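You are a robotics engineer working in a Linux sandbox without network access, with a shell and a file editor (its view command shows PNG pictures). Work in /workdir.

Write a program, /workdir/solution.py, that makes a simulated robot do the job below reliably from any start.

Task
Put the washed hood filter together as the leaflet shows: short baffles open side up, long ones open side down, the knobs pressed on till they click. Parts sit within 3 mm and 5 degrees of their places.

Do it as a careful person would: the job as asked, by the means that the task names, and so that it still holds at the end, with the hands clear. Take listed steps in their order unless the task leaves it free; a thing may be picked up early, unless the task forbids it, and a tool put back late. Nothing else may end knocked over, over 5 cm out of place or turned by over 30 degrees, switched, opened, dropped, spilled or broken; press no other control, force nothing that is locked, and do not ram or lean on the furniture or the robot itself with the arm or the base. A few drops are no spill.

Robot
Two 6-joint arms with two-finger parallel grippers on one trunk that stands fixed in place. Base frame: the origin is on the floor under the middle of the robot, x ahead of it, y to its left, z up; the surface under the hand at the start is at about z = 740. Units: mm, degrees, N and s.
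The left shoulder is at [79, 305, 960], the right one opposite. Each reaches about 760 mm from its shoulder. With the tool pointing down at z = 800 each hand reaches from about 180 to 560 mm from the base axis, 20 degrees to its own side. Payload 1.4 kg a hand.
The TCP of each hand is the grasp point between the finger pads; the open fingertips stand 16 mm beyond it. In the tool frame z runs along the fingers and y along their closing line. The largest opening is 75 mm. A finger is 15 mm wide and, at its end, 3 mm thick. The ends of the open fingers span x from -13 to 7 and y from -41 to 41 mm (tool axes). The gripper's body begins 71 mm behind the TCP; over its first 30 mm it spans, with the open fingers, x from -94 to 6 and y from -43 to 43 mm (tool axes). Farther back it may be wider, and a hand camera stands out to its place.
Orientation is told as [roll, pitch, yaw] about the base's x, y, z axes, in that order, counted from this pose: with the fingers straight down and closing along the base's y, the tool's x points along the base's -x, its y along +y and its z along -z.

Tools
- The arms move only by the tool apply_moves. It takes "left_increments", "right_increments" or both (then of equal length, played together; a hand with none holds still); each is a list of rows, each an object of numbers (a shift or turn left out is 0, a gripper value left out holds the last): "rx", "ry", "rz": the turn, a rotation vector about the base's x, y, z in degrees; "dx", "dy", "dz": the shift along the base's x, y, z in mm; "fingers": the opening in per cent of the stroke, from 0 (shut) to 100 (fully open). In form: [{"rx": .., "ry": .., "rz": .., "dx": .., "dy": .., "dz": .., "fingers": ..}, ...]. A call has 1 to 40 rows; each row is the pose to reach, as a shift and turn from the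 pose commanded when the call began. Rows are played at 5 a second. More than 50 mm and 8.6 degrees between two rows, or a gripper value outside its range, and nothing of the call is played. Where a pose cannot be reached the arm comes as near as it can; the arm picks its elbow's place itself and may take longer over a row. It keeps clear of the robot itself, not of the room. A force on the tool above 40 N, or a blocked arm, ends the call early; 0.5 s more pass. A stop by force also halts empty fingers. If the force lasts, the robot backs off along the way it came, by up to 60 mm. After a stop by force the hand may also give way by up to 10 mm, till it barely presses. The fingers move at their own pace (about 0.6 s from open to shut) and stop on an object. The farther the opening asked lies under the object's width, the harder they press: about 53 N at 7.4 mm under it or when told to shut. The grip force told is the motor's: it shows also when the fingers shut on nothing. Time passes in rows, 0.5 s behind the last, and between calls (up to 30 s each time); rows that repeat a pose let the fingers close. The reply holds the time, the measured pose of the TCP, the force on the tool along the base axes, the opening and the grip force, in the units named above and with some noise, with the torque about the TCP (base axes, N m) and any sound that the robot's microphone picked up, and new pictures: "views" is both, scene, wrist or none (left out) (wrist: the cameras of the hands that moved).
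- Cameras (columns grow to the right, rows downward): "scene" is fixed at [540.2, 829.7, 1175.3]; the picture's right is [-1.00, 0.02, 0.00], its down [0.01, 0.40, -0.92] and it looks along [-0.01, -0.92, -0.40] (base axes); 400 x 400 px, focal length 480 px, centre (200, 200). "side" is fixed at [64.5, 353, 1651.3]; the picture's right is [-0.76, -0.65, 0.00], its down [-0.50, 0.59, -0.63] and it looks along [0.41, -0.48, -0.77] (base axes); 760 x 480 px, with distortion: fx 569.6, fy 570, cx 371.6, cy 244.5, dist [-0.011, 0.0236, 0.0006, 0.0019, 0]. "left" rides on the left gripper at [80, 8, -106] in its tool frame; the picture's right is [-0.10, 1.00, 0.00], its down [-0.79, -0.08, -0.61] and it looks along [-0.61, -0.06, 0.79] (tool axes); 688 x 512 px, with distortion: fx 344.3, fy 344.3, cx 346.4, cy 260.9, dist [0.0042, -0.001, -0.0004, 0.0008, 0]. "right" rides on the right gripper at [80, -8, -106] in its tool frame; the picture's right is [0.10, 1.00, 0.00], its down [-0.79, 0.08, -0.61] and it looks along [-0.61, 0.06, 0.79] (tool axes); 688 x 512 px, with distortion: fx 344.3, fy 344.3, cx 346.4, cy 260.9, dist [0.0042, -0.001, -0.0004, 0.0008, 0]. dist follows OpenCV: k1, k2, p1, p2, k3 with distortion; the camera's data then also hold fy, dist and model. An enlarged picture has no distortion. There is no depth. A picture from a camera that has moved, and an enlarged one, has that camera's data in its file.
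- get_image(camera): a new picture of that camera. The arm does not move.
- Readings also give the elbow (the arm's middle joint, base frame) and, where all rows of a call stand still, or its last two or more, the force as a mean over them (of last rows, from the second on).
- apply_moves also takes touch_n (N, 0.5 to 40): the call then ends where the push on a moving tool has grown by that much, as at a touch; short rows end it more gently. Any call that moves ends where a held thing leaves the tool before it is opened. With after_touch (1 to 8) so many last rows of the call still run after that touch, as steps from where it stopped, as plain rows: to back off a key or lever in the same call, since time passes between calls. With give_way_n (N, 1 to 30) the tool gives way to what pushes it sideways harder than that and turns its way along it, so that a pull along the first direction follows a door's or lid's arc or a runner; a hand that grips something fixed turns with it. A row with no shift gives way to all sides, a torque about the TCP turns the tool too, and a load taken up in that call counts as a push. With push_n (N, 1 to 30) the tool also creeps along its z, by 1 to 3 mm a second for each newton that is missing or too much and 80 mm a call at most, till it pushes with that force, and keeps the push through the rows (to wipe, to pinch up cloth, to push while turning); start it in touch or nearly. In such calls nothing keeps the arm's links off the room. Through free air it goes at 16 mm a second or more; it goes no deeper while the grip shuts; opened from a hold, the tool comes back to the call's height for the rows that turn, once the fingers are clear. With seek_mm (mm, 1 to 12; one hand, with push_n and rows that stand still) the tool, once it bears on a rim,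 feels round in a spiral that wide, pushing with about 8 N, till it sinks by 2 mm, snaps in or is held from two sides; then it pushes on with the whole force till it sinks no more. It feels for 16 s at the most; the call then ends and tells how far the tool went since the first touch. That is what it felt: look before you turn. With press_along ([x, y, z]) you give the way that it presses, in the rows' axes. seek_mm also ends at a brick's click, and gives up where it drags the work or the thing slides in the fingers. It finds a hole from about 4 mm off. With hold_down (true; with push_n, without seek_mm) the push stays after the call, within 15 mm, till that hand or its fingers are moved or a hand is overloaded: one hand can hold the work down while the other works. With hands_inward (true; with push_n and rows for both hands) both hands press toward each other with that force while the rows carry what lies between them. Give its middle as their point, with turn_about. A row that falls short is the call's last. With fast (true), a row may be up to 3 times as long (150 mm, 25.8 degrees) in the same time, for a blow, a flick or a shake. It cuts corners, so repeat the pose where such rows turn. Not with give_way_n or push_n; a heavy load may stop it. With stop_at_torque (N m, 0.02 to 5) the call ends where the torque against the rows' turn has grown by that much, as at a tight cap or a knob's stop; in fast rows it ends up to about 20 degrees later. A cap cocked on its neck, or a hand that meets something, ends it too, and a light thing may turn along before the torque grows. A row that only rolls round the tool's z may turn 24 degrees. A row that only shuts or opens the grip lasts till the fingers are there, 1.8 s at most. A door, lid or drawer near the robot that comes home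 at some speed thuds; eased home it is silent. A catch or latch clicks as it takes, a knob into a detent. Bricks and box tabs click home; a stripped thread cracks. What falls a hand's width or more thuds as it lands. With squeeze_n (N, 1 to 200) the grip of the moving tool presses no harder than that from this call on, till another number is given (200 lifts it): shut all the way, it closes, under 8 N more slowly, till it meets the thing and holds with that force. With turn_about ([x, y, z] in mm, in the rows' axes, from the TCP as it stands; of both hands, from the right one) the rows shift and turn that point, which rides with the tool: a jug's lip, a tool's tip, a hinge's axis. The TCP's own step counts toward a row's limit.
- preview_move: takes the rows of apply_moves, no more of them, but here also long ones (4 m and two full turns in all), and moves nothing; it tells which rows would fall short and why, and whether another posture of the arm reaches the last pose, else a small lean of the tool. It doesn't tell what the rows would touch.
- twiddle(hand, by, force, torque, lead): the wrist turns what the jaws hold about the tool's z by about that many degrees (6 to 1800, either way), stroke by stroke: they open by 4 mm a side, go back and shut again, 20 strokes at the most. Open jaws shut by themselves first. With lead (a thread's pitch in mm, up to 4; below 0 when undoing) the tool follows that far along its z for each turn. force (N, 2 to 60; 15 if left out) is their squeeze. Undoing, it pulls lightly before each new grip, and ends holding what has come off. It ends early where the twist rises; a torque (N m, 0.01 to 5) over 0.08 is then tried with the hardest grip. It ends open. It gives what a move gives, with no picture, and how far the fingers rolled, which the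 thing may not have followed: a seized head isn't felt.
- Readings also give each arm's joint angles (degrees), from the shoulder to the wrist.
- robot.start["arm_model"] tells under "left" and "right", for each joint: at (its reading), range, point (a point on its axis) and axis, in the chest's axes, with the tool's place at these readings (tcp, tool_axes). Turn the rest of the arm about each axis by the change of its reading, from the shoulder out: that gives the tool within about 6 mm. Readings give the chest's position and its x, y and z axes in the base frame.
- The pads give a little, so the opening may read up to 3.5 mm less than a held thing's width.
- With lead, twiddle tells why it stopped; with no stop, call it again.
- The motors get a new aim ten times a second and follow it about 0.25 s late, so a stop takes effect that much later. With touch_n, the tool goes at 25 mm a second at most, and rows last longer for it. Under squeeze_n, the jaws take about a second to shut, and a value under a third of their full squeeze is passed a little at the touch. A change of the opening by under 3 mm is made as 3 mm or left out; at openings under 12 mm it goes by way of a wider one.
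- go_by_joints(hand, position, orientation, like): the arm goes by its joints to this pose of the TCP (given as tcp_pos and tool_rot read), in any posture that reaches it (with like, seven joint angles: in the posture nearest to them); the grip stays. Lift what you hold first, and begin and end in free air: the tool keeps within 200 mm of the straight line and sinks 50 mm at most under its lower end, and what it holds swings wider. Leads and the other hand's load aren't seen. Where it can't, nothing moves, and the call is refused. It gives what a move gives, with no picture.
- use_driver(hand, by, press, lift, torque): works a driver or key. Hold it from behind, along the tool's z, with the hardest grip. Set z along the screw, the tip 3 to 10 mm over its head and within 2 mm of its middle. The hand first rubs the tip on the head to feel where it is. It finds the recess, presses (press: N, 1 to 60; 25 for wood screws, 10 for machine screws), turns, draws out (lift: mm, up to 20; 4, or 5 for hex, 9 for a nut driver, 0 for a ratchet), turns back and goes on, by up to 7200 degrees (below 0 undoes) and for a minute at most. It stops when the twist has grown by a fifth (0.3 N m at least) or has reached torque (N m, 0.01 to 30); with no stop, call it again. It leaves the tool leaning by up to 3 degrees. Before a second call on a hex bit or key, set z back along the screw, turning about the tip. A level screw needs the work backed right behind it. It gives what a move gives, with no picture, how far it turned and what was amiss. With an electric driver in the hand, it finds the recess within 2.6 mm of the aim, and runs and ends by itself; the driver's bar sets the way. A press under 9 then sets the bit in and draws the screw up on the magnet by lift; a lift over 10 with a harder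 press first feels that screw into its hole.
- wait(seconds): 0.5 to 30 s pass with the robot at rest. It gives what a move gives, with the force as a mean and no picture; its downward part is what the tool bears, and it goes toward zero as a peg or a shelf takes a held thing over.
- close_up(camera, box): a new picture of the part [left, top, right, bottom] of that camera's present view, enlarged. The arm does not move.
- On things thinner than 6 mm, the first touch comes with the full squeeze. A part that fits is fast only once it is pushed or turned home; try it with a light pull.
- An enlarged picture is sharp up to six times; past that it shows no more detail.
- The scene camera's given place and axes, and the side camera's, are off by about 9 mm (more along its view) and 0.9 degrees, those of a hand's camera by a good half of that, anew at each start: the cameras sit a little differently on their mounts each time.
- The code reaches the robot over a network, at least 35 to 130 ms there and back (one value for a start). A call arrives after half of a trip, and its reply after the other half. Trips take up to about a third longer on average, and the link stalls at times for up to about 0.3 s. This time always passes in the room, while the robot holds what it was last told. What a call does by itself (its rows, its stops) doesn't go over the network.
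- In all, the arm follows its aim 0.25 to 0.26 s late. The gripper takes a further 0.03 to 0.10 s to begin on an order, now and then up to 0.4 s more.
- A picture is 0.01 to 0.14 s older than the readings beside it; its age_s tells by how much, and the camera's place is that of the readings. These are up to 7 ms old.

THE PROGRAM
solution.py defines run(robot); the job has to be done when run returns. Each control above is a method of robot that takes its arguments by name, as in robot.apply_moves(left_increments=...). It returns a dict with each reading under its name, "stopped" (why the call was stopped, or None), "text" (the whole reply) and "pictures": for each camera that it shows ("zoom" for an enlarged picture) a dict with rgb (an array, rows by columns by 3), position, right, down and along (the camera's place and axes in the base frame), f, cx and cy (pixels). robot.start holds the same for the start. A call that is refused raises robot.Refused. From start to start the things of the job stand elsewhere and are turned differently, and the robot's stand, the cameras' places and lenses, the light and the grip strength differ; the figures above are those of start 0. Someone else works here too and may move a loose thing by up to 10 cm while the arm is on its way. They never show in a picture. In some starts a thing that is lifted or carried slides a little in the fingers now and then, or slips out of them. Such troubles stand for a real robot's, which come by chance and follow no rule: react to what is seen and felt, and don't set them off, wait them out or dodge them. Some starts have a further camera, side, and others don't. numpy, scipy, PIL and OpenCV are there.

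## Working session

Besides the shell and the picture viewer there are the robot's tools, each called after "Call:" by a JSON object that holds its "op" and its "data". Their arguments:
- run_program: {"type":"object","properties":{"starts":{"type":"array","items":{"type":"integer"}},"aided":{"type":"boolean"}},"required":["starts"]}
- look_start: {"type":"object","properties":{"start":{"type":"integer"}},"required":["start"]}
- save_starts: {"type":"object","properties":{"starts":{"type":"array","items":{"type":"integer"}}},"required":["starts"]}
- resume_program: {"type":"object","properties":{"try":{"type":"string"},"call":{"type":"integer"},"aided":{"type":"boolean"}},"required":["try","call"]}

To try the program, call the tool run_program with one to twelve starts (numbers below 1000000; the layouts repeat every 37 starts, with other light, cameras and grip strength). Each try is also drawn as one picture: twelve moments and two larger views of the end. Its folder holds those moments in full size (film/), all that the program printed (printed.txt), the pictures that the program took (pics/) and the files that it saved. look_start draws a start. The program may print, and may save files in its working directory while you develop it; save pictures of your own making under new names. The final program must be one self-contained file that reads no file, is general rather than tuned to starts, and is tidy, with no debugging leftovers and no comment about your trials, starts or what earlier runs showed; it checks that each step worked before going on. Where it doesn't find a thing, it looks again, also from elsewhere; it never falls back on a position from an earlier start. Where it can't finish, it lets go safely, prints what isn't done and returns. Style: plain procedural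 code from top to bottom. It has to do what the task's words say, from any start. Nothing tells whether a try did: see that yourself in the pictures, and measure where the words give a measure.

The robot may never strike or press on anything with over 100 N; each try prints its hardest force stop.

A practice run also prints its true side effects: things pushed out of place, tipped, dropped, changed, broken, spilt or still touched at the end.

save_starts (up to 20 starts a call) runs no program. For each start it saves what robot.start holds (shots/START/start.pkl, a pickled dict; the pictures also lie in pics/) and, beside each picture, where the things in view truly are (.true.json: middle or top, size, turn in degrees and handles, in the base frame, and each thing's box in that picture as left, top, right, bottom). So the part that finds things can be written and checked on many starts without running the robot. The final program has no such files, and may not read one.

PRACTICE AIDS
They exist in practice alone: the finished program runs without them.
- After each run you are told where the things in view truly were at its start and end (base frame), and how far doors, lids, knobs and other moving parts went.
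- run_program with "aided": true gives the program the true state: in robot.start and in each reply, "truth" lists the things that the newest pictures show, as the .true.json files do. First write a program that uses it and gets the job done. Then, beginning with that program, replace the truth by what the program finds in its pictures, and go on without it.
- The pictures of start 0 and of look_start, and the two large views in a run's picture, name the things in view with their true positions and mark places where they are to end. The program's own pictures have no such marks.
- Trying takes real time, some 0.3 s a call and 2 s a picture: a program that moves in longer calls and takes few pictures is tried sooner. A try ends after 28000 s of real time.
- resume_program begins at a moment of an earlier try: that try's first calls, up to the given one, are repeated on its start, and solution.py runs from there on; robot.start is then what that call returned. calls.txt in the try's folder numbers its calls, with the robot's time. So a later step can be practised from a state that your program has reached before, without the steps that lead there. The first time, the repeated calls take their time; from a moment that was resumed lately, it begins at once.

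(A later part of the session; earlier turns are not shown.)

```bash
cd /workdir; cat src/d_job.py
```

```text
# ---------------------------------------------------------------- looking round

def look_at(job, hand, point, distance=300, facing=0.3):
    park(job, OTHER[hand])
    travel(job, hand, view_pose(job, hand, np.array([*point[:2], REST_Z + 10]), distance, facing), 75)
    shot = photo(job, hand)
    shot.has_frame = not job.frame.lost and track(job, shot, job.frame)
    return shot


def look_twice(job, shot, thing):
    """Where the picture may show a lost part, looks at that spot from another side, too."""
    options = candidates(job, shot, thing)
    if options:
        x, y, _ = middle(options[0].pose, thing)
        second = look_at(job, shot.hand, (x, y + (60 if y > shot.eye[1, 3] else -60)), 260, 0)
        find_again(job, thing, [(shot, options), (second, candidates(job, second, thing))])


def search(job, thing, near, hands=HANDS):
    """Looks for a thing that is not where it was expected, from near to far."""
    hands = [hand for hand in hands if not held_by(job, hand)]
    points = sorted(((x, y) for x in (330, 450, 570, 680) for y in range(-510, 600, 170)), key=lambda p: norm(p - near[:2]))
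    views = [(hand, near) for hand in sorted(hands, key=lambda hand: -SIDE[hand] * near[1]) if SIDE[hand] * near[1] > -150]
    views += [(hand, point) for point in points for hand in hands if SIDE[hand] * point[1] >= 0]
    for hand, point in views:
        shot = look_at(job, hand, point)
        if thing is job.frame:
            find_frame(job, shot)
        elif thing.pose is None:
            enter_parts(job, shot)
        else:
            look_twice(job, shot, thing)
        if not thing.lost:
            return True
    return False


def survey(job):
    """Finds the frame, learns both arms' errors from it, and finds the parts. Gives what it misses."""
    frame = job.frame
    for hand in HANDS:
        if frame.lost or not look_at(job, hand, frame.pose[:3, 3], 330).has_frame:
            frame.lost = True
            if not search(job, frame, np.array([550, 0]) if frame.pose is None else frame.pose[:3, 3], [hand]):
                return [frame]
        x, y = frame.pose[:2, 3]
        look_at(job, hand, (x, y), 230, 1)
        enter_parts(job, look_at(job, hand, (x - 210, y), 320))
        for ahead in (390, 500, 610):
            beside = [t.pose[1, 3] for t in known(job) if t.kind in ("short", "long") and (t.pose[1, 3] - y) * SIDE[hand] > 0]
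            enter_parts(job, look_at(job, hand, (ahead, np.mean(beside or [y + 350 * SIDE[hand]])), 320))
    for _ in job.things:
        for thing in [thing for thing in job.things if thing.lost][:1]:
            others = [other.pose[:3, 3] for other in known(job) if other.kind == thing.kind]
            if not search(job, thing, np.mean(others or [frame.pose[:3, 3]], axis=0)):
                return [thing]
    for thing in job.things:
        thing.home = thing.pose
    return [thing for thing in job.things if thing.lost]


def sight(job, hand, thing):
    """Finds a lying thing again from close by, or else gives it up as lost."""
    shot = photo(job, hand)
    if thing is not job.frame:
        track(job, shot, job.frame)
    if not track(job, shot, thing):
        lose(job, thing)
    return not thing.lost


def sits(job, thing, place):
    """Whether a part is seen to be in its place."""
    T = inv(job.frame.pose @ place) @ where(job, thing)
    return (np.abs(T[:3, 3]) < (3.2, 3.2, 3.8)).all() and (np.abs(T[1:3, 0]) < 0.04).all() and T[2, 2] > 0.985


# ---------------------------------------------------------------- handling parts

def approach(job, thing, plan, opening):
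    """Brings the open fingers to the planned pose at a thing, looking twice on the way."""
    hand = plan.hand
    park(job, OTHER[hand])
    travel(job, hand, raised(drawn_back(where(job, thing) @ plan.grasp, 20), 30), opening)
    for distance in (20, 0):
        doubt(job, thing, (2, 2, 0.3, 0.3, 0.3, 0.5))
        if not sight(job, hand, thing):
            return False
        settle(job, hand, drawn_back(where(job, thing) @ plan.grasp, distance), 1.5, 3)
    return True


def holds(job, plan):
    width = job.reply[plan.hand + "_width"]
    return width > 0.3 and abs(width + 1 - plan.width) < 4


def let_go(job, thing, plan):
    """Opens the fingers a little and draws them back, to where the camera sees the part."""
    hand = plan.hand
    set_fingers(job, hand, plan.width + FREE_GAP[thing.kind])
    out = drawn_back(tool(job, hand), 22 if tool(job, hand)[2, 2] < -0.35 else 90)
    back = -35 * np.r_[(out @ job.arms[hand].mount)[:2, 2], 0] * (thing.kind != "bar")
    move(job, hand, straight(tool(job, hand), out) + [raised(out, 18), at_safe_height(job, hand, pose(back) @ raised(out, 18))])


def pick(job, thing, plan):
    if not approach(job, thing, plan, plan.width + PICK_GAP[thing.kind]):
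        return False
    set_fingers(job, plan.hand, 0)
    if not holds(job, plan):
        job.arms[plan.hand].misses.append(where(job, thing) @ plan.grasp)
        let_go(job, thing, plan)
        refute(job, thing)
        return False
    job.arms[plan.hand].plan = plan
    missed = between(plan.grasp, inv(where(job, thing)) @ tool(job, plan.hand)) * (1, 0, 1, 0, 1, 0)
    suppose(job, thing, inv(plan.hold @ twist(missed)), (3, 1, 2.5, 1.5, 3, 1.2), plan.hand)
    return True


def line_up(job, thing, plan, goal, height, eyes):
    """Brings the held part this high over its goal, which is given in the frame's axes.

    False if the frame is not seen.
    """
    blind = 0
    for _ in range(6):
        shots = [photo(job, eye) for eye in eyes]
        if not any([track(job, shot, job.frame) for shot in shots]):
            blind += 1
            if blind == 3:
                return False
            doubt(job, job.frame, (4, 4, 0, 0, 0, 1.5))
        elif not any([track(job, shot, thing) for shot in shots]):
            doubt(job, thing, SLID)
        else:
            target = within_reach(job, thing, raised(job.frame.pose @ goal, height))
            off = between(target, where(job, thing))
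            if norm(off[:2]) < 1.2 and -1.5 < off[2] < 5 and abs(off[5]) * thing.form.high[0] < 70 and norm(off[3:5]) < 2.5:
                break
            settle(job, plan.hand, raised(target, np.clip(off[2] - 1, 0, 2.5)) @ inv(thing.pose), 1.1, 2)
            doubt(job, thing, (0.3, 0, 0.3, 0, 0.3, 0))
        if not holds(job, plan):
            break
    return True


def outward(hand, T):
    way = np.r_[T[:2, 3] - shoulder(hand)[:2], 0]
    return way / norm(way)


def height_over(job, hand, T):
    return tool(job, hand)[2, 3] - T[2, 3]


def slide(job, hand, T, out, aside=0):
    """Pushes lightly down toward a spot beside the tool pose T: out is away from the shoulder, aside across that."""
    way = outward(hand, T)
    beside = pose(out * way + aside * np.cross((0, 0, 1), way)) @ raised(T, height_over(job, hand, T))
    move(job, hand, straight(tool(job, hand), beside, 2.5), force=(0, 0, -4))


def lower(job, hand, T, slides=()):
    """Lowers the tool to T, sliding in and out where something bars the way. False if it stays too high."""
    move(job, hand, straight(tool(job, hand), T, 5))
    if height_over(job, hand, T) < 2:
        return True
    if height_over(job, hand, T) < 9:
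        bear_down(job, hand, 3)
    for out in slides:
        if height_over(job, hand, T) > 4.5:
            slide(job, hand, T, out)
    down = height_over(job, hand, T) < 4.5
    bear_down(job, hand, 0)
    return down


def press_on(job, hand, T, aside):
    """Slides the held knob out over its stud and back till it sinks, then presses ever harder till it clicks.

    Friction holds the soft arm back, so the command leads on till the readings show the way covered.
    """
    way, out, gone = outward(hand, T), -3.5, -3.5
    settle(job, hand, pose(out * way) @ raised(T, 11), 1, 3)
    job.heard = ""
    for sign, end in ((1, 4.5), (-1, -6.5)):
        while height_over(job, hand, T) > 4.5 and sign * (end - gone) > 0 and abs(out - gone) < 17 and abs(out) < 24:
            slide(job, hand, T, out, sign * aside)
            out, gone = out + 4.3 * sign, (tool(job, hand) - T)[:3, 3] @ way
        out = gone - 7
    for newtons in range(8, 30, 4):
        off = (tool(job, hand) - T)[:3, 3]
        if "snap" in job.heard or norm(off[:2]) > 12 or not -12 < off[2] < 4.5:
            break
        bear_down(job, hand, newtons)
    bear_down(job, hand, 0)
    return "snap" in job.heard


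def put_in(job, thing, plan):
    """Sets the held part into the frame, trying again where it rides up on something. False if it won't go in."""
    hand, kind, goal = plan.hand, thing.kind, plan.goal
    height = (26 if kind in ("short", "long") else 42) - goal[2, 3]
    eyes = [hand, OTHER[hand]] if kind == "bar" else [hand]
    nearer = 1.2 * (kind in ("long", "bar"))
    inward = -1.4 * np.sign(goal[1, 3]) if kind == "short" and abs(goal[1, 3]) > 90 else 0
    for aside in (0, 1, -2, 0, -1, 2):
        aimed = pose((-nearer, inward + aside * (kind != "knob"), 0)) @ goal
        hover = tool_for(job, thing, raised(job.frame.pose @ aimed, height + 10))
        if norm((hover - tool(job, hand))[:2, 3]) > 20:
            travel(job, hand, hover)
            if kind == "bar" and holds(job, plan):
                ends = apply(job.frame.pose @ goal, [(x, 0, 15) for x in (-160, 160)])
                travel(job, eyes[1], view_pose(job, eyes[1], max(ends, key=lambda p: p[1] * SIDE[eyes[1]]), 250, 1), 75)
        else:
            move(job, hand, straight(tool(job, hand), hover))
        if holds(job, plan) and not line_up(job, thing, plan, aimed, height, eyes):
            job.frame.lost = True
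            if search(job, job.frame, job.frame.pose[:3, 3]):
                park(job, OTHER[hand])
                continue
            job.frame.lost = False
        if not holds(job, plan):
            return False
        seat = tool_for(job, thing, job.frame.pose @ aimed)
        if press_on(job, hand, seat, 1.8 * aside) if kind == "knob" else lower(job, hand, seat, (-4, -9, -3, 2, 6)):
            thing.fast = kind == "knob"
            leave_in_frame(job, thing, plan, goal, eyes[-1])
            return True
        doubt(job, thing, (1, 0.3, 1, 1, 2, 0.5))
        doubt(job, job.frame, (1, 1, 0, 0, 0, 0.3))
    return False


def leave_in_frame(job, thing, plan, T, eye):
    suppose(job, thing, T, (1.5, 1.5, 1.5, 2, 1.2, 0.7), "frame")
    doubt(job, job.frame, (1, 1, 0, 0, 0, 0.3))
    let_go(job, thing, plan)
    if not thing.fast:
        sight(job, eye, thing)
    park(job, OTHER[plan.hand])


def put_by(job, thing, plan, goal):
    """Sets the held part down beside the frame."""
    hand = plan.hand
    park(job, OTHER[hand])
    travel(job, hand, tool_for(job, thing, raised(goal, 15)))
    if holds(job, plan):
        shot = photo(job, hand)
        track(job, shot, job.frame)
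        track(job, shot, thing)
        lower(job, hand, tool_for(job, thing, goal))
        suppose(job, thing, goal, (3, 3, 1, 1, 1, 2))
        let_go(job, thing, plan)
        if goal[2, 2] > 0.99:
            sight(job, hand, thing)
        else:
            lose(job, thing)


def carry(job, thing, plan):
    """Picks a part up and sets it down as planned. One that won't go in is put back, to be taken anew."""
    goal, plan.goal = plan.goal, inv(job.frame.pose) @ plan.goal
    if not pick(job, thing, plan):
        return
    if not covers(job, job.frame, goal[:3, 3]):
        put_by(job, thing, plan, goal)
    elif not put_in(job, thing, plan) and holds(job, plan):
        if covers(job, job.frame, plan.start[:3, 3]):
            leave_in_frame(job, thing, plan, inv(job.frame.pose) @ where(job, thing), plan.hand)
        else:
            put_by(job, thing, plan, plan.start)
    if thing.holder in HANDS:
        lose(job, thing)


def drag(job, thing, plan):
    """Draws a thing nearer with the tips of the open fingers, pulling harder as long as it does not follow."""
    hand, distance, step = plan.hand, norm(plan.pull), 12 if thing is job.frame else 45
    if not approach(job, thing, plan, plan.opening):
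        return
    start, way, gone, newtons = where(job, thing) @ plan.grasp, plan.pull / distance, 0, 0
    while gone < distance + 3 + newtons / 3 and newtons < 30:
        goal = pose(way * min(gone + step, distance + 12 + newtons / 3)) @ start
        if not move(job, hand, straight(tool(job, hand), goal), force=newtons * way if newtons else None):
            break
        before, gone = gone, max(gone, (tool(job, hand) - start)[:3, 3] @ way)
        newtons += 4 * (gone - before < 4)
    bear_down(job, hand, 0)
    move(job, hand, straight(tool(job, hand), raised(pose(-4 * way) @ tool(job, hand), 50)))
    thing.pose = pose(way * max(gone - 6 - newtons / 3, 0)) @ thing.pose
    lose(job, thing)


# ---------------------------------------------------------------- the job

def fill(job, kind, place):
    """Brings a part of this kind to the place. True once it is seen to sit there."""
    loose = [thing for thing in job.things if thing.kind == kind and thing.place is None]
    thing = min(loose, key=lambda t: where(job, t)[0, 3] - 1000 * covers(job, job.frame, where(job, t)[:3, 3]))
    for _ in range(14):
        if thing.lost and not search(job, thing, thing.pose[:3, 3]):
            return False
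        if thing.fast if kind == "knob" else sits(job, thing, place):
            suppose(job, thing, inv(job.frame.pose) @ where(job, thing), (1, 1, 1, 1, 1, 0.5), "frame")
            thing.place = place
            return True
        plan = next_step(job, thing, place)
        if plan.price == np.inf:
            refute(job, thing)
        elif plan.goal is None:
            drag(job, thing, plan)
        else:
            carry(job, thing, plan)
    return False


def review(job, kind):
    """Looks whether all parts of this kind still sit in their places; those that do not are given up as lost."""
    doubtful = [thing for thing in job.things if thing.kind == kind and not thing.fast]
    for hand in sorted(HANDS, key=lambda hand: norm(tool(job, hand)[:2, 3] - job.frame.pose[:2, 3])):
        if doubtful:
            shot = look_at(job, hand, job.frame.pose[:3, 3], 270)
            doubtful = [thing for thing in doubtful if not (track(job, shot, thing) and sits(job, thing, thing.place))]
    for thing in doubtful:
        lose(job, thing)
    return not doubtful


def assemble(job):
    """Does the leaflet's steps in their order. Gives the reason why it had to stop, or None."""
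    for thing in survey(job):
        return f"a {NAMES[thing.kind]} was not found"
    for _ in range(4):
        plan = frame_drag_plan(job)
        if not plan.pull.any():
            break
        drag(job, job.frame, plan)
        if not search(job, job.frame, job.frame.pose[:3, 3]):
            return "the frame was not found again"
    for kind, places in PLACES.items():
        parts = [thing for thing in job.things if thing.kind == kind]
        supply = np.mean([thing.home[:3, 3] for thing in parts], axis=0)
        for last_round in (False, False, True):
            for place in sorted(places, key=lambda P: -norm((job.frame.pose @ P)[:3, 3] - supply)):
                if not any(thing.place is place for thing in parts) and not fill(job, kind, place):
                    return f"a {NAMES[kind]} could not be brought to its place"
            if last_round or review(job, kind):
                break
    return None


def run(robot):
    job = begin(robot)
    try:
        trouble = assemble(job)
    except (robot.Refused, np.linalg.LinAlgError) as error:
        trouble = f"a step failed ({error})"
        for hand, arm in job.arms.items():
            arm.command, arm.slack = joints(job, hand), 0
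    for hand, arm in job.arms.items():
        if held_by(job, hand):
            put_by(job, held_by(job, hand), arm.plan, arm.plan.start)
        park(job, hand)
    missing = [NAMES[thing.kind] for thing in job.things[1:] if thing.place is None]
    print(f"Stopped because {trouble}. Not in place: {', '.join(missing)}." if trouble else "The filter is assembled.")
```

```bash
cd /workdir; cat src/c_motion.py
```

```text
# ---------------------------------------------------------------- moving

BODY = hand_solids(75)[2:] + [solid(apply(pose((86, 0, -114), (0, -37, 0)), box(-14, 14, -22, 22, -14, 14).points))]
BODY_POINTS = np.vstack([s.points for s in BODY])
BALLS = np.array([(0, 0, -15, 65), (-45, 0, -80, 65), (-44, 0, -160, 55), (-44, 0, -230, 50), (80, 0, -110, 40)])
STAND = (168, 835)   # the robot's own body reaches this far ahead, up to this height
TIP_POINTS = np.array([(x, y, 16) for x in (-6.5, 6.5) for y in (-20, 20)])


def row_for(start, T, opening):
    names = ("dx", "dy", "dz", "rx", "ry", "rz")
    row = dict(zip(names, map(float, np.r_[T[:3, 3] - start[:3, 3], turn_of(T @ inv(start))])))
    return row if opening is None else dict(row, fingers=opening / 0.75)


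def send(job, hand, rows):
    job.reply = listen(job, job.robot.apply_moves(**{hand + "_increments": rows}))
    if job.reply["stopped"]:
        job.arms[hand].command, job.arms[hand].slack = joints(job, hand), 0
    return not job.reply["stopped"]


def move(job, hand, poses, opening=None, force=None):
    """Goes through these true poses. False if it was stopped.

    Each joint's command leads it by its friction (slack) and by what else it was last seen to trail (trim).
    With a force, the command lies so far beyond the poses that the tool exerts that force on what it touches.
    """
    arm = job.arms[hand]
    if force is None:
        arm.trim = np.clip(arm.command - arm.slack - joints(job, hand), -1.8, 1.8)
    path = [arm.command - arm.slack - arm.trim]
    for T in poses:
        q = aim(job, hand, T)
        q = np.clip(q if force is None else q + yielding(hand, q, force), LOWEST, HIGHEST)
        way = [forward(hand, p) for p in np.linspace(path[-1], q, 5)]
        steps = np.array([between(A, B) for A, B in zip(way, way[1:])])
        count = 4 * max(norm(steps[:, :3], axis=1).max() / 32, norm(steps[:, 3:], axis=1).max() / 5.8)
        path += list(np.linspace(path[-1], q, int(count) + 2)[1:])
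    for first in range(1, len(path), 40):
        start, rows = forward(hand, arm.command), []
        for before, q in zip(path[first - 1:], path[first:first + 40]):
            arm.slack = np.clip(arm.slack + 4 * (q - before), -FRICTION, FRICTION)
            arm.command = q + arm.slack + arm.trim
            rows.append(row_for(start, forward(hand, arm.command), opening))
        if not send(job, hand, rows):
            return False
    return True


def bear_down(job, hand, newtons):
    """Presses straight down where the tool is; with no newtons, takes all pressure off."""
    move(job, hand, [tool(job, hand)], force=(0, 0, -newtons))


def straight(A, B, step=10):
    d = between(A, B)
    count = int(norm(d[:3]) / step) + 1
    return [A @ twist(d * (i + 1) / count) for i in range(count)]


def settle(job, hand, T, tolerance, tries=4):
    """Moves straight to T and corrects until the readings agree. False if it was stopped."""
    for _ in range(tries):
        off = between(T, tool(job, hand))
        size = norm(off * (1, 1, 1, 1.5, 1.5, 1.5))
        if size < tolerance:
            break
        if not move(job, hand, straight(tool(job, hand), T @ twist(off * min(0.4, 0.7 / size)))):
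            return False
    return True


def set_fingers(job, hand, opening):
    send(job, hand, [{"fingers": opening / 0.75}] * 2)


def held_by(job, hand):
    return next((thing for thing in known(job) if thing.holder == hand), None)


def drawn_back(T, distance):
    return T @ pose((0, 0, -distance))


def at_safe_height(job, hand, T):
    """T, raised until the hand and its load pass over the frame and all that stands on it."""
    thing, points = held_by(job, hand), [BODY_POINTS, TIP_POINTS]
    if thing:
        points.append(apply(thing.pose, thing.form.corners))
    safe = REST_Z + 60 + 22 * any(other.kind == "bar" and other.holder == "frame" for other in job.things)
    return raised(T, max(0, safe - apply(T, np.vstack(points))[:, 2].min()))


def travel(job, hand, T, opening=None):
    """Goes up, over everything on the table, and down to T. There, in free air, the trim begins anew."""
    arm, start = job.arms[hand], tool(job, hand)
    over = [at_safe_height(job, hand, P) for P in (start, T)]
    way = [at_safe_height(job, hand, tool(job, hand, q)) for q in np.linspace(*(aim(job, hand, P) for P in over), 5)]
    move(job, hand, straight(start, over[0], 25) + way + straight(over[1], T, 20), opening)
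    arm.command, arm.trim = joints(job, hand) + arm.slack, 0


def park(job, hand):
    T = pose((300, 380 * SIDE[hand], 930)) @ leaning(10)
    if norm(between(tool(job, hand), T)) > 90:
        travel(job, hand, T)


# ---------------------------------------------------------------- choosing poses

def cheapest(options):
    return min(options, key=lambda option: option.price)


def clearance(q):
    return np.minimum(q - LOWEST, HIGHEST - q)


def strain(job, hand, T):
    """How near a pose takes an arm to the ends of its joints; infinite beyond them and at the robot's stand."""
    beyond = np.maximum(apply(T, BALLS[:, :3])[:, ::2] - STAND, 0)
    if clearance(joints_for(hand, T)).min() < -6 or (norm(beyond, axis=1) < BALLS[:, 3]).any():
        return np.inf
    margin = clearance(aim(job, hand, T))
    return np.sum((12 / margin) ** 2) if margin.min() > 2.5 else np.inf


def within_reach(job, thing, T):
    """The pose T of a held part, tilted as little as need be for the arm to reach it, and no lower."""
    for lean in sorted(range(-14, 15), key=abs):
        P = pose(T[:3, 3], lean * job.frame.pose[:3, 1]) @ pose(-T[:3, 3]) @ T
        P = raised(P, apply(T, thing.form.corners)[:, 2].min() - apply(P, thing.form.corners)[:, 2].min())
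        if clearance(aim(job, thing.holder, P @ inv(thing.pose))).min() > 0.5:
            return P
    return T


def tool_for(job, thing, T):
    return within_reach(job, thing, T) @ inv(thing.pose)


def obstacles(job, but, T):
    """Points on the other things near T."""
    points = np.vstack([apply(where(job, thing), thing.form.points) for thing in known(job) if thing is not but])
    distance = norm(points - T[:3, 3], axis=1)
    return np.vstack([points[:1], points[::2][distance[::2] < 90], points[::5][distance[::5] < 260]])


def crowding(T, points, fingers):
    """A price for how close the gripper at T comes to the table and to these points."""
    local = apply(inv(T), points)
    room = min(apply(T, BODY_POINTS)[:, 2].min() - REST_Z - 6, -depth_in(BODY, local).max())
    return (np.inf if room < 3 else (6 / room) ** 2) + 6 * np.clip(depth_in(fingers, local).max() + 1, 0, 5)


def gap(A, B):
    """About how far apart two grippers are."""
    a, b = apply(A, BALLS[:, :3]), apply(B, BALLS[:, :3])
    return (norm(a[:, None] - b, axis=2) - BALLS[:, 3] - BALLS[:, 3:]).min()


def view_pose(job, hand, point, distance, facing=0.3):
    """A pose from which the hand's camera sees the point clear of the fingers and of the other hand.

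    The hand faces straight ahead (0), away from its shoulder (1), or in between.
    """
    x, y, _ = point - shoulder(hand)
    options, other = [], tool(job, OTHER[hand])
    for lean in range(-20, 45, 5):
        for more in (0, 40, 80, 130):
            for share in (facing, 1):
                T = spin(z=share * np.degrees(np.arctan2(y, x))) @ leaning(lean)
                T[:3, 3] = point - apply(T @ job.arms[hand].mount, (distance + more) * np.array([0, -0.29, 0.96]))
                T = at_safe_height(job, hand, T)
                price = min(strain(job, hand, T), 99 - lean) + (lean + 20) / 30 + more / 20 + 3 * share
                options.append(Record(price=price + max(0, 65 - gap(T, other)), pose=T))
    return cheapest(options).pose


PICK_GAP = {"short": 20.5, "long": 17, "bar": 22, "knob": 20}   # how much wider than a part the fingers come down
FREE_GAP = {"short": 11.5, "long": 8, "bar": 14, "knob": 14}    # and how much wider they open to let go


def tip_depth(lean):
    """How far the fingers' lowest corner lies under the TCP."""
    return 16 * np.cos(np.radians(lean)) + 6.5 * np.abs(np.sin(np.radians(lean)))


def pinch(price, width, point, roll, lean, depth):
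    """A grasp, in a part's axes, whose fingertips reach this deep beyond the point."""
    return Record(price=price, width=width, pose=drawn_back(pose(point, (roll, 0, 0)) @ leaning(lean), 16 - depth))


def grasps(kind):
    """The ways to hold a part that lies the right way up."""
    if kind == "knob":
        return [pinch(0.03 * abs(lean - 20), 22, (0, 0, 14), 0, lean, 9) for lean in (10, 20, 30, 38, 44, 49, 54)]
    if kind == "bar":
        return [pinch((roll / 50) ** 2 + abs(lean - 10) / 25 + abs(x) / 15, 5.6, (x, 0, 33.5), roll, lean, 9)
                for roll in (-60, -52, -42, -28, 0, 28, 42, 52, 60) for lean in (-20, -5, 10, 25) for x in (-20, 0, 20)]
    sides = [(1.4, -16.2), (1.4, 16.2)] if kind == "short" else [(33.7, 0)]
    return [pinch(abs(lean - 15) / 30 + abs(x + 25) / 30, width,
                  (x - 11 * np.sin(np.radians(lean)), y, 4 + tip_depth(lean)), 0, lean, 16)
            for lean in (0, 10, 20, 28, 35, 40) for x in (0, -25, -40, -50) for width, y in sides]


def righting_grasps(kind, upended):
    """The ways to hold a part that leans or lies on its side; a baffle on its back is taken by its end."""
    if kind == "knob":
        return [pinch(1 - depth / 6, 21, (0, 0, 12), 0, lean, depth) for lean in range(-165, 181, 15) for depth in (3, 6)]
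    half, _, height = SHAPES[kind].high
    if kind == "bar":
        return [pinch(abs(lean) / 30, 5.5, (0, 0, 2.75), roll, lean, 2) for roll in (-90, 90) for lean in (-15, 0, 15, 30)]
    if upended:
        return [pinch(0, 33.7, (half - 22, 0, height / 2), 180, lean, 0) for lean in (-32, -27, -22, -15)]
    return [pinch(abs(lean) / 30, width, (0, 0, height / 2), roll, lean, 0)
            for width, roll in ((height, -90), (33.7, 0), (height, 90)) for lean in (-15, 0, 15, 30)]


def likenesses(kind):
    """The turns that leave a part looking the same."""
    return [spin(z=angle) for angle in range(0, 360, 15 if kind == "knob" else 180)]


def reaches(job, hand, thing, T, options, spare):
    """For each grasp: the price of holding the part at T, and the best way round for it."""
    points, result = obstacles(job, thing, T), []
    floor = np.clip(apply(T, thing.form.corners)[:, 2].min(), REST_Z - 4, REST_Z) + 1
    swept = {width: [solid(np.vstack([a.points, b.points])) for a, b in zip(finger_solids(width), finger_solids(width + spare))]
             for width in {grasp.width for grasp in options}}
    for grasp in options:
        best, fingers = (np.inf, T), swept[grasp.width]
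        tips = np.vstack([finger.points for finger in fingers])
        for turned in (T @ S for S in likenesses(thing.kind)):
            hold = turned @ grasp.pose
            price = strain(job, hand, hold) if apply(hold, tips)[:, 2].min() > floor else np.inf
            if price < best[0]:
                price = max(price, strain(job, hand, raised(hold, 45))) + crowding(hold, points, fingers)
                price += 5 * sum(norm(between(hold, missed)) < 14 for missed in job.arms[hand].misses)
                best = min(best, (price, turned), key=lambda option: option[0])
        result.append(best)
    return result


def carry_plan(hand, start, options, picks, drops, extra=0):
    """The cheapest grasp with which a hand takes a part at start and sets it down. Extra is paid on top."""
    prices = [grasp.price + pick[0] + drop[0] for grasp, pick, drop in zip(options, picks, drops)]
    i = int(np.argmin(prices))
    return Record(price=prices[i] + extra, hand=hand, width=options[i].width, hold=options[i].pose,
                  grasp=inv(start) @ picks[i][1] @ options[i].pose, start=picks[i][1], goal=drops[i][1])


def rests(job, thing, place):
    """Free spots where one hand can leave a part for the other."""
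    if thing.kind in ("short", "long"):
        spots = [job.frame.pose @ P for P in PLACES[thing.kind] if P is not place and abs(P[1, 3]) < 90]
        others = [other for other in known(job) if other.kind == thing.kind]
    else:
        spots = [bar.home @ pose((x, 0, 0)) for bar in job.things if bar.kind == "bar"
                 for x in ((-60, 0, 60) if thing.kind == "knob" else (0,))]
        others = [other for other in known(job) if other is not job.frame]
    return [T for T in spots if not any(covers(job, other, T[:3, 3]) for other in others if other is not thing)]


def route(job, thing, start, place):
    """The first leg of the cheapest way from start to the place, priced as a whole."""
    options, narrow = grasps(thing.kind), FREE_GAP[thing.kind]
    picks = {hand: reaches(job, hand, thing, start, options, PICK_GAP[thing.kind] - 4) for hand in HANDS}
    drops = {hand: reaches(job, hand, thing, job.frame.pose @ place, options, narrow) for hand in HANDS}
    plans = [carry_plan(hand, start, options, picks[hand], drops[hand]) for hand in HANDS]
    if cheapest(plans).price > 5:
        for rest in rests(job, thing, place):
            stops = {hand: reaches(job, hand, thing, rest, options, narrow) for hand in HANDS}
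            onward = min(carry_plan(hand, rest, options, stops[hand], drops[hand]).price for hand in HANDS)
            plans += [carry_plan(hand, start, options, picks[hand], stops[hand], 2 + onward) for hand in HANDS]
    return cheapest(plans)


def righting_turns(kind, upended):
    """How a part may be turned when it is let go, each with a price: so that it falls upright, or else onto its side."""
    if kind == "knob":
        return ([(0, pose())] + [(2, spin(z=yaw) @ spin(y=25)) for yaw in (-50, 0, 50)]
                + [(7, turn) for turn in TIPPED[kind][:-1:2]])
    if not upended:
        return [(abs(roll) / 15, spin(x=roll)) for roll in range(-45, 46, 15)]
    return [(pitch / 20, spin(z=yaw) @ spin(y=pitch)) for pitch in (55, 63, 70, 76) for yaw in range(0, 360, 30)]


def free_spots(job, thing):
    """Where a part has room to be set down: at the homes of parts about as long, a bar also along the emptied tray."""
    spots = [(2 if other.kind == thing.kind else 5, other.home) for other in job.things[1:]
             if other.form.high[0] + 20 > thing.form.high[0]]
    if thing.kind == "bar":
        homes = sorted((other.home for other in job.things if other.kind == "short"), key=lambda T: T[0, 3])
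        spots.append((3, homes[2] @ spin(z=90)))
    if not covers(job, job.frame, middle(where(job, thing), thing), 30):
        spots.append((5, levelled(where(job, thing), thing)))
    return [(price, T) for price, T in spots
            if depth_in(thing.form.solids, apply(inv(T), obstacles(job, thing, T))).max() < -6]


def righting_plan(job, thing):
    """The cheapest way to take a tipped part and set it down on a free spot.

    The fingers may come somewhat askew: as they close, they roll the part into line with them.
    """
    kind, start = thing.kind, where(job, thing)
    upended, spots, plans = kind in WEB and start[2, 2] < -0.7, free_spots(job, thing), [Record(price=np.inf)]
    options, turns = righting_grasps(kind, upended), righting_turns(kind, upended)
    axis = pose((0, 0, 2.75 if kind == "bar" else 6.4))
    for hand in HANDS:
        for askew in (0,) if kind == "knob" else (0, -15, 15, -30, 30):
            picks = reaches(job, hand, thing, start @ axis @ spin(x=askew) @ inv(axis), options, FREE_GAP[kind])
            usable = sorted(range(len(options)), key=lambda i: picks[i][0])[:max(1, sum(pick[0] < 30 for pick in picks))]
            held, picks = [options[i] for i in usable], [picks[i] for i in usable]
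            for (price, T), (more, turn) in product(spots, turns):
                drops = reaches(job, hand, thing, raised(T, 1) @ lying(kind, turn), held, FREE_GAP[kind] / 2)
                across = max(0, -SIDE[hand] * T[1, 3])
                plans.append(carry_plan(hand, start, held, picks, drops, price + more + abs(askew) / 8 + across / 30))
    return cheapest(plans)


def hook_plan(job, thing, start, wall, opening):
    """The cheapest way to reach with the tips of the open fingers behind a wall that lies across start."""
    points, hooks = obstacles(job, thing, start), []
    for hand in HANDS:
        for lean in (20, 30, 36, 42, 46, 49, 52):
            beyond, height = 6 + 8 * np.tan(np.radians(min(lean, 46))), 5 + max(0, lean - 46) / 3
            T = start @ pose((wall + beyond, 0, height)) @ leaning(lean) @ pose((-6.5, 0, -16))
            price = min(strain(job, hand, T), 99 - lean - SIDE[hand] * T[1, 3] / 100) + lean / 40
            hooks.append(Record(price=price + crowding(T, points, finger_solids(opening)),
                                hand=hand, grasp=inv(where(job, thing)) @ T, opening=opening, goal=None))
    return cheapest(hooks)


def drag_plan(job, thing, place):
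    """The cheapest way to draw a far baffle nearer and bring it to the place from there."""
    level = thing.pose if thing.pose[2, 2] > 0.97 else levelled(thing.pose, thing)
    start = max((level @ spin(z=90) @ S for S in likenesses(thing.kind)), key=lambda T: T[0, 0])
    hollow = thing.pose[2, 2] * (1 if thing.kind == "short" else -1) > 0.97
    plan = hook_plan(job, thing, start, -15.5 if hollow else 17, 72)
    pulls = [-distance * np.r_[start[:2, 0], 0] for distance in (40, 70, 100, 130, 170)]
    prices = [route(job, thing, pose(pull) @ level, place).price + norm(pull) / 60 for pull in pulls]
    plan.price, plan.pull = min(plan.price, 50) + min(prices) + 2, pulls[int(np.argmin(prices))]
    return plan


def next_step(job, thing, place):
    """The cheapest way to get a part on toward its place: carried, set upright first, or drawn nearer first."""
    start = where(job, thing)
    upright = start[2, 2] > 0.7
    plan = route(job, thing, start, place) if upright else Record(price=np.inf)
    if plan.price > 6 and start[2, 2] < 0.97:
        plan = cheapest([plan, righting_plan(job, thing)])
    if plan.price > (8 if upright else 25) and thing.kind in WEB and not covers(job, job.frame, start[:3, 3]):
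        plan = cheapest([plan, drag_plan(job, thing, place)])
    return plan


def frame_drag_plan(job):
    """How to draw the frame a little nearer, by its teeth, where the arms do not reach every stud."""
    def hardest(T):
        return max(min(strain(job, hand, T @ place @ S @ grasp.pose) for hand in HANDS
                       for S in likenesses("knob") for grasp in grasps("knob")[:-1]) for place in PLACES["knob"])

    start = max((job.frame.pose @ S for S in likenesses("frame")), key=lambda T: T[0, 0])
    plan = hook_plan(job, job.frame, start, -66.1, PITCH - 3)
    drawn = norm((job.frame.pose - job.frame.home)[:2, 3])
    distance = min((d for d in (0, 10, 20, 30, 38) if d == 0 or d + drawn < 39),
                   key=lambda d: min(hardest(start @ pose((5 - d, 0, 0))), 200 - 3 * d)
                   + (d > 0) * (1 + d / 5 + 12 * (d + drawn > 31)))
    plan.pull = -distance * np.r_[start[:2, 0], 0]
    return plan
```

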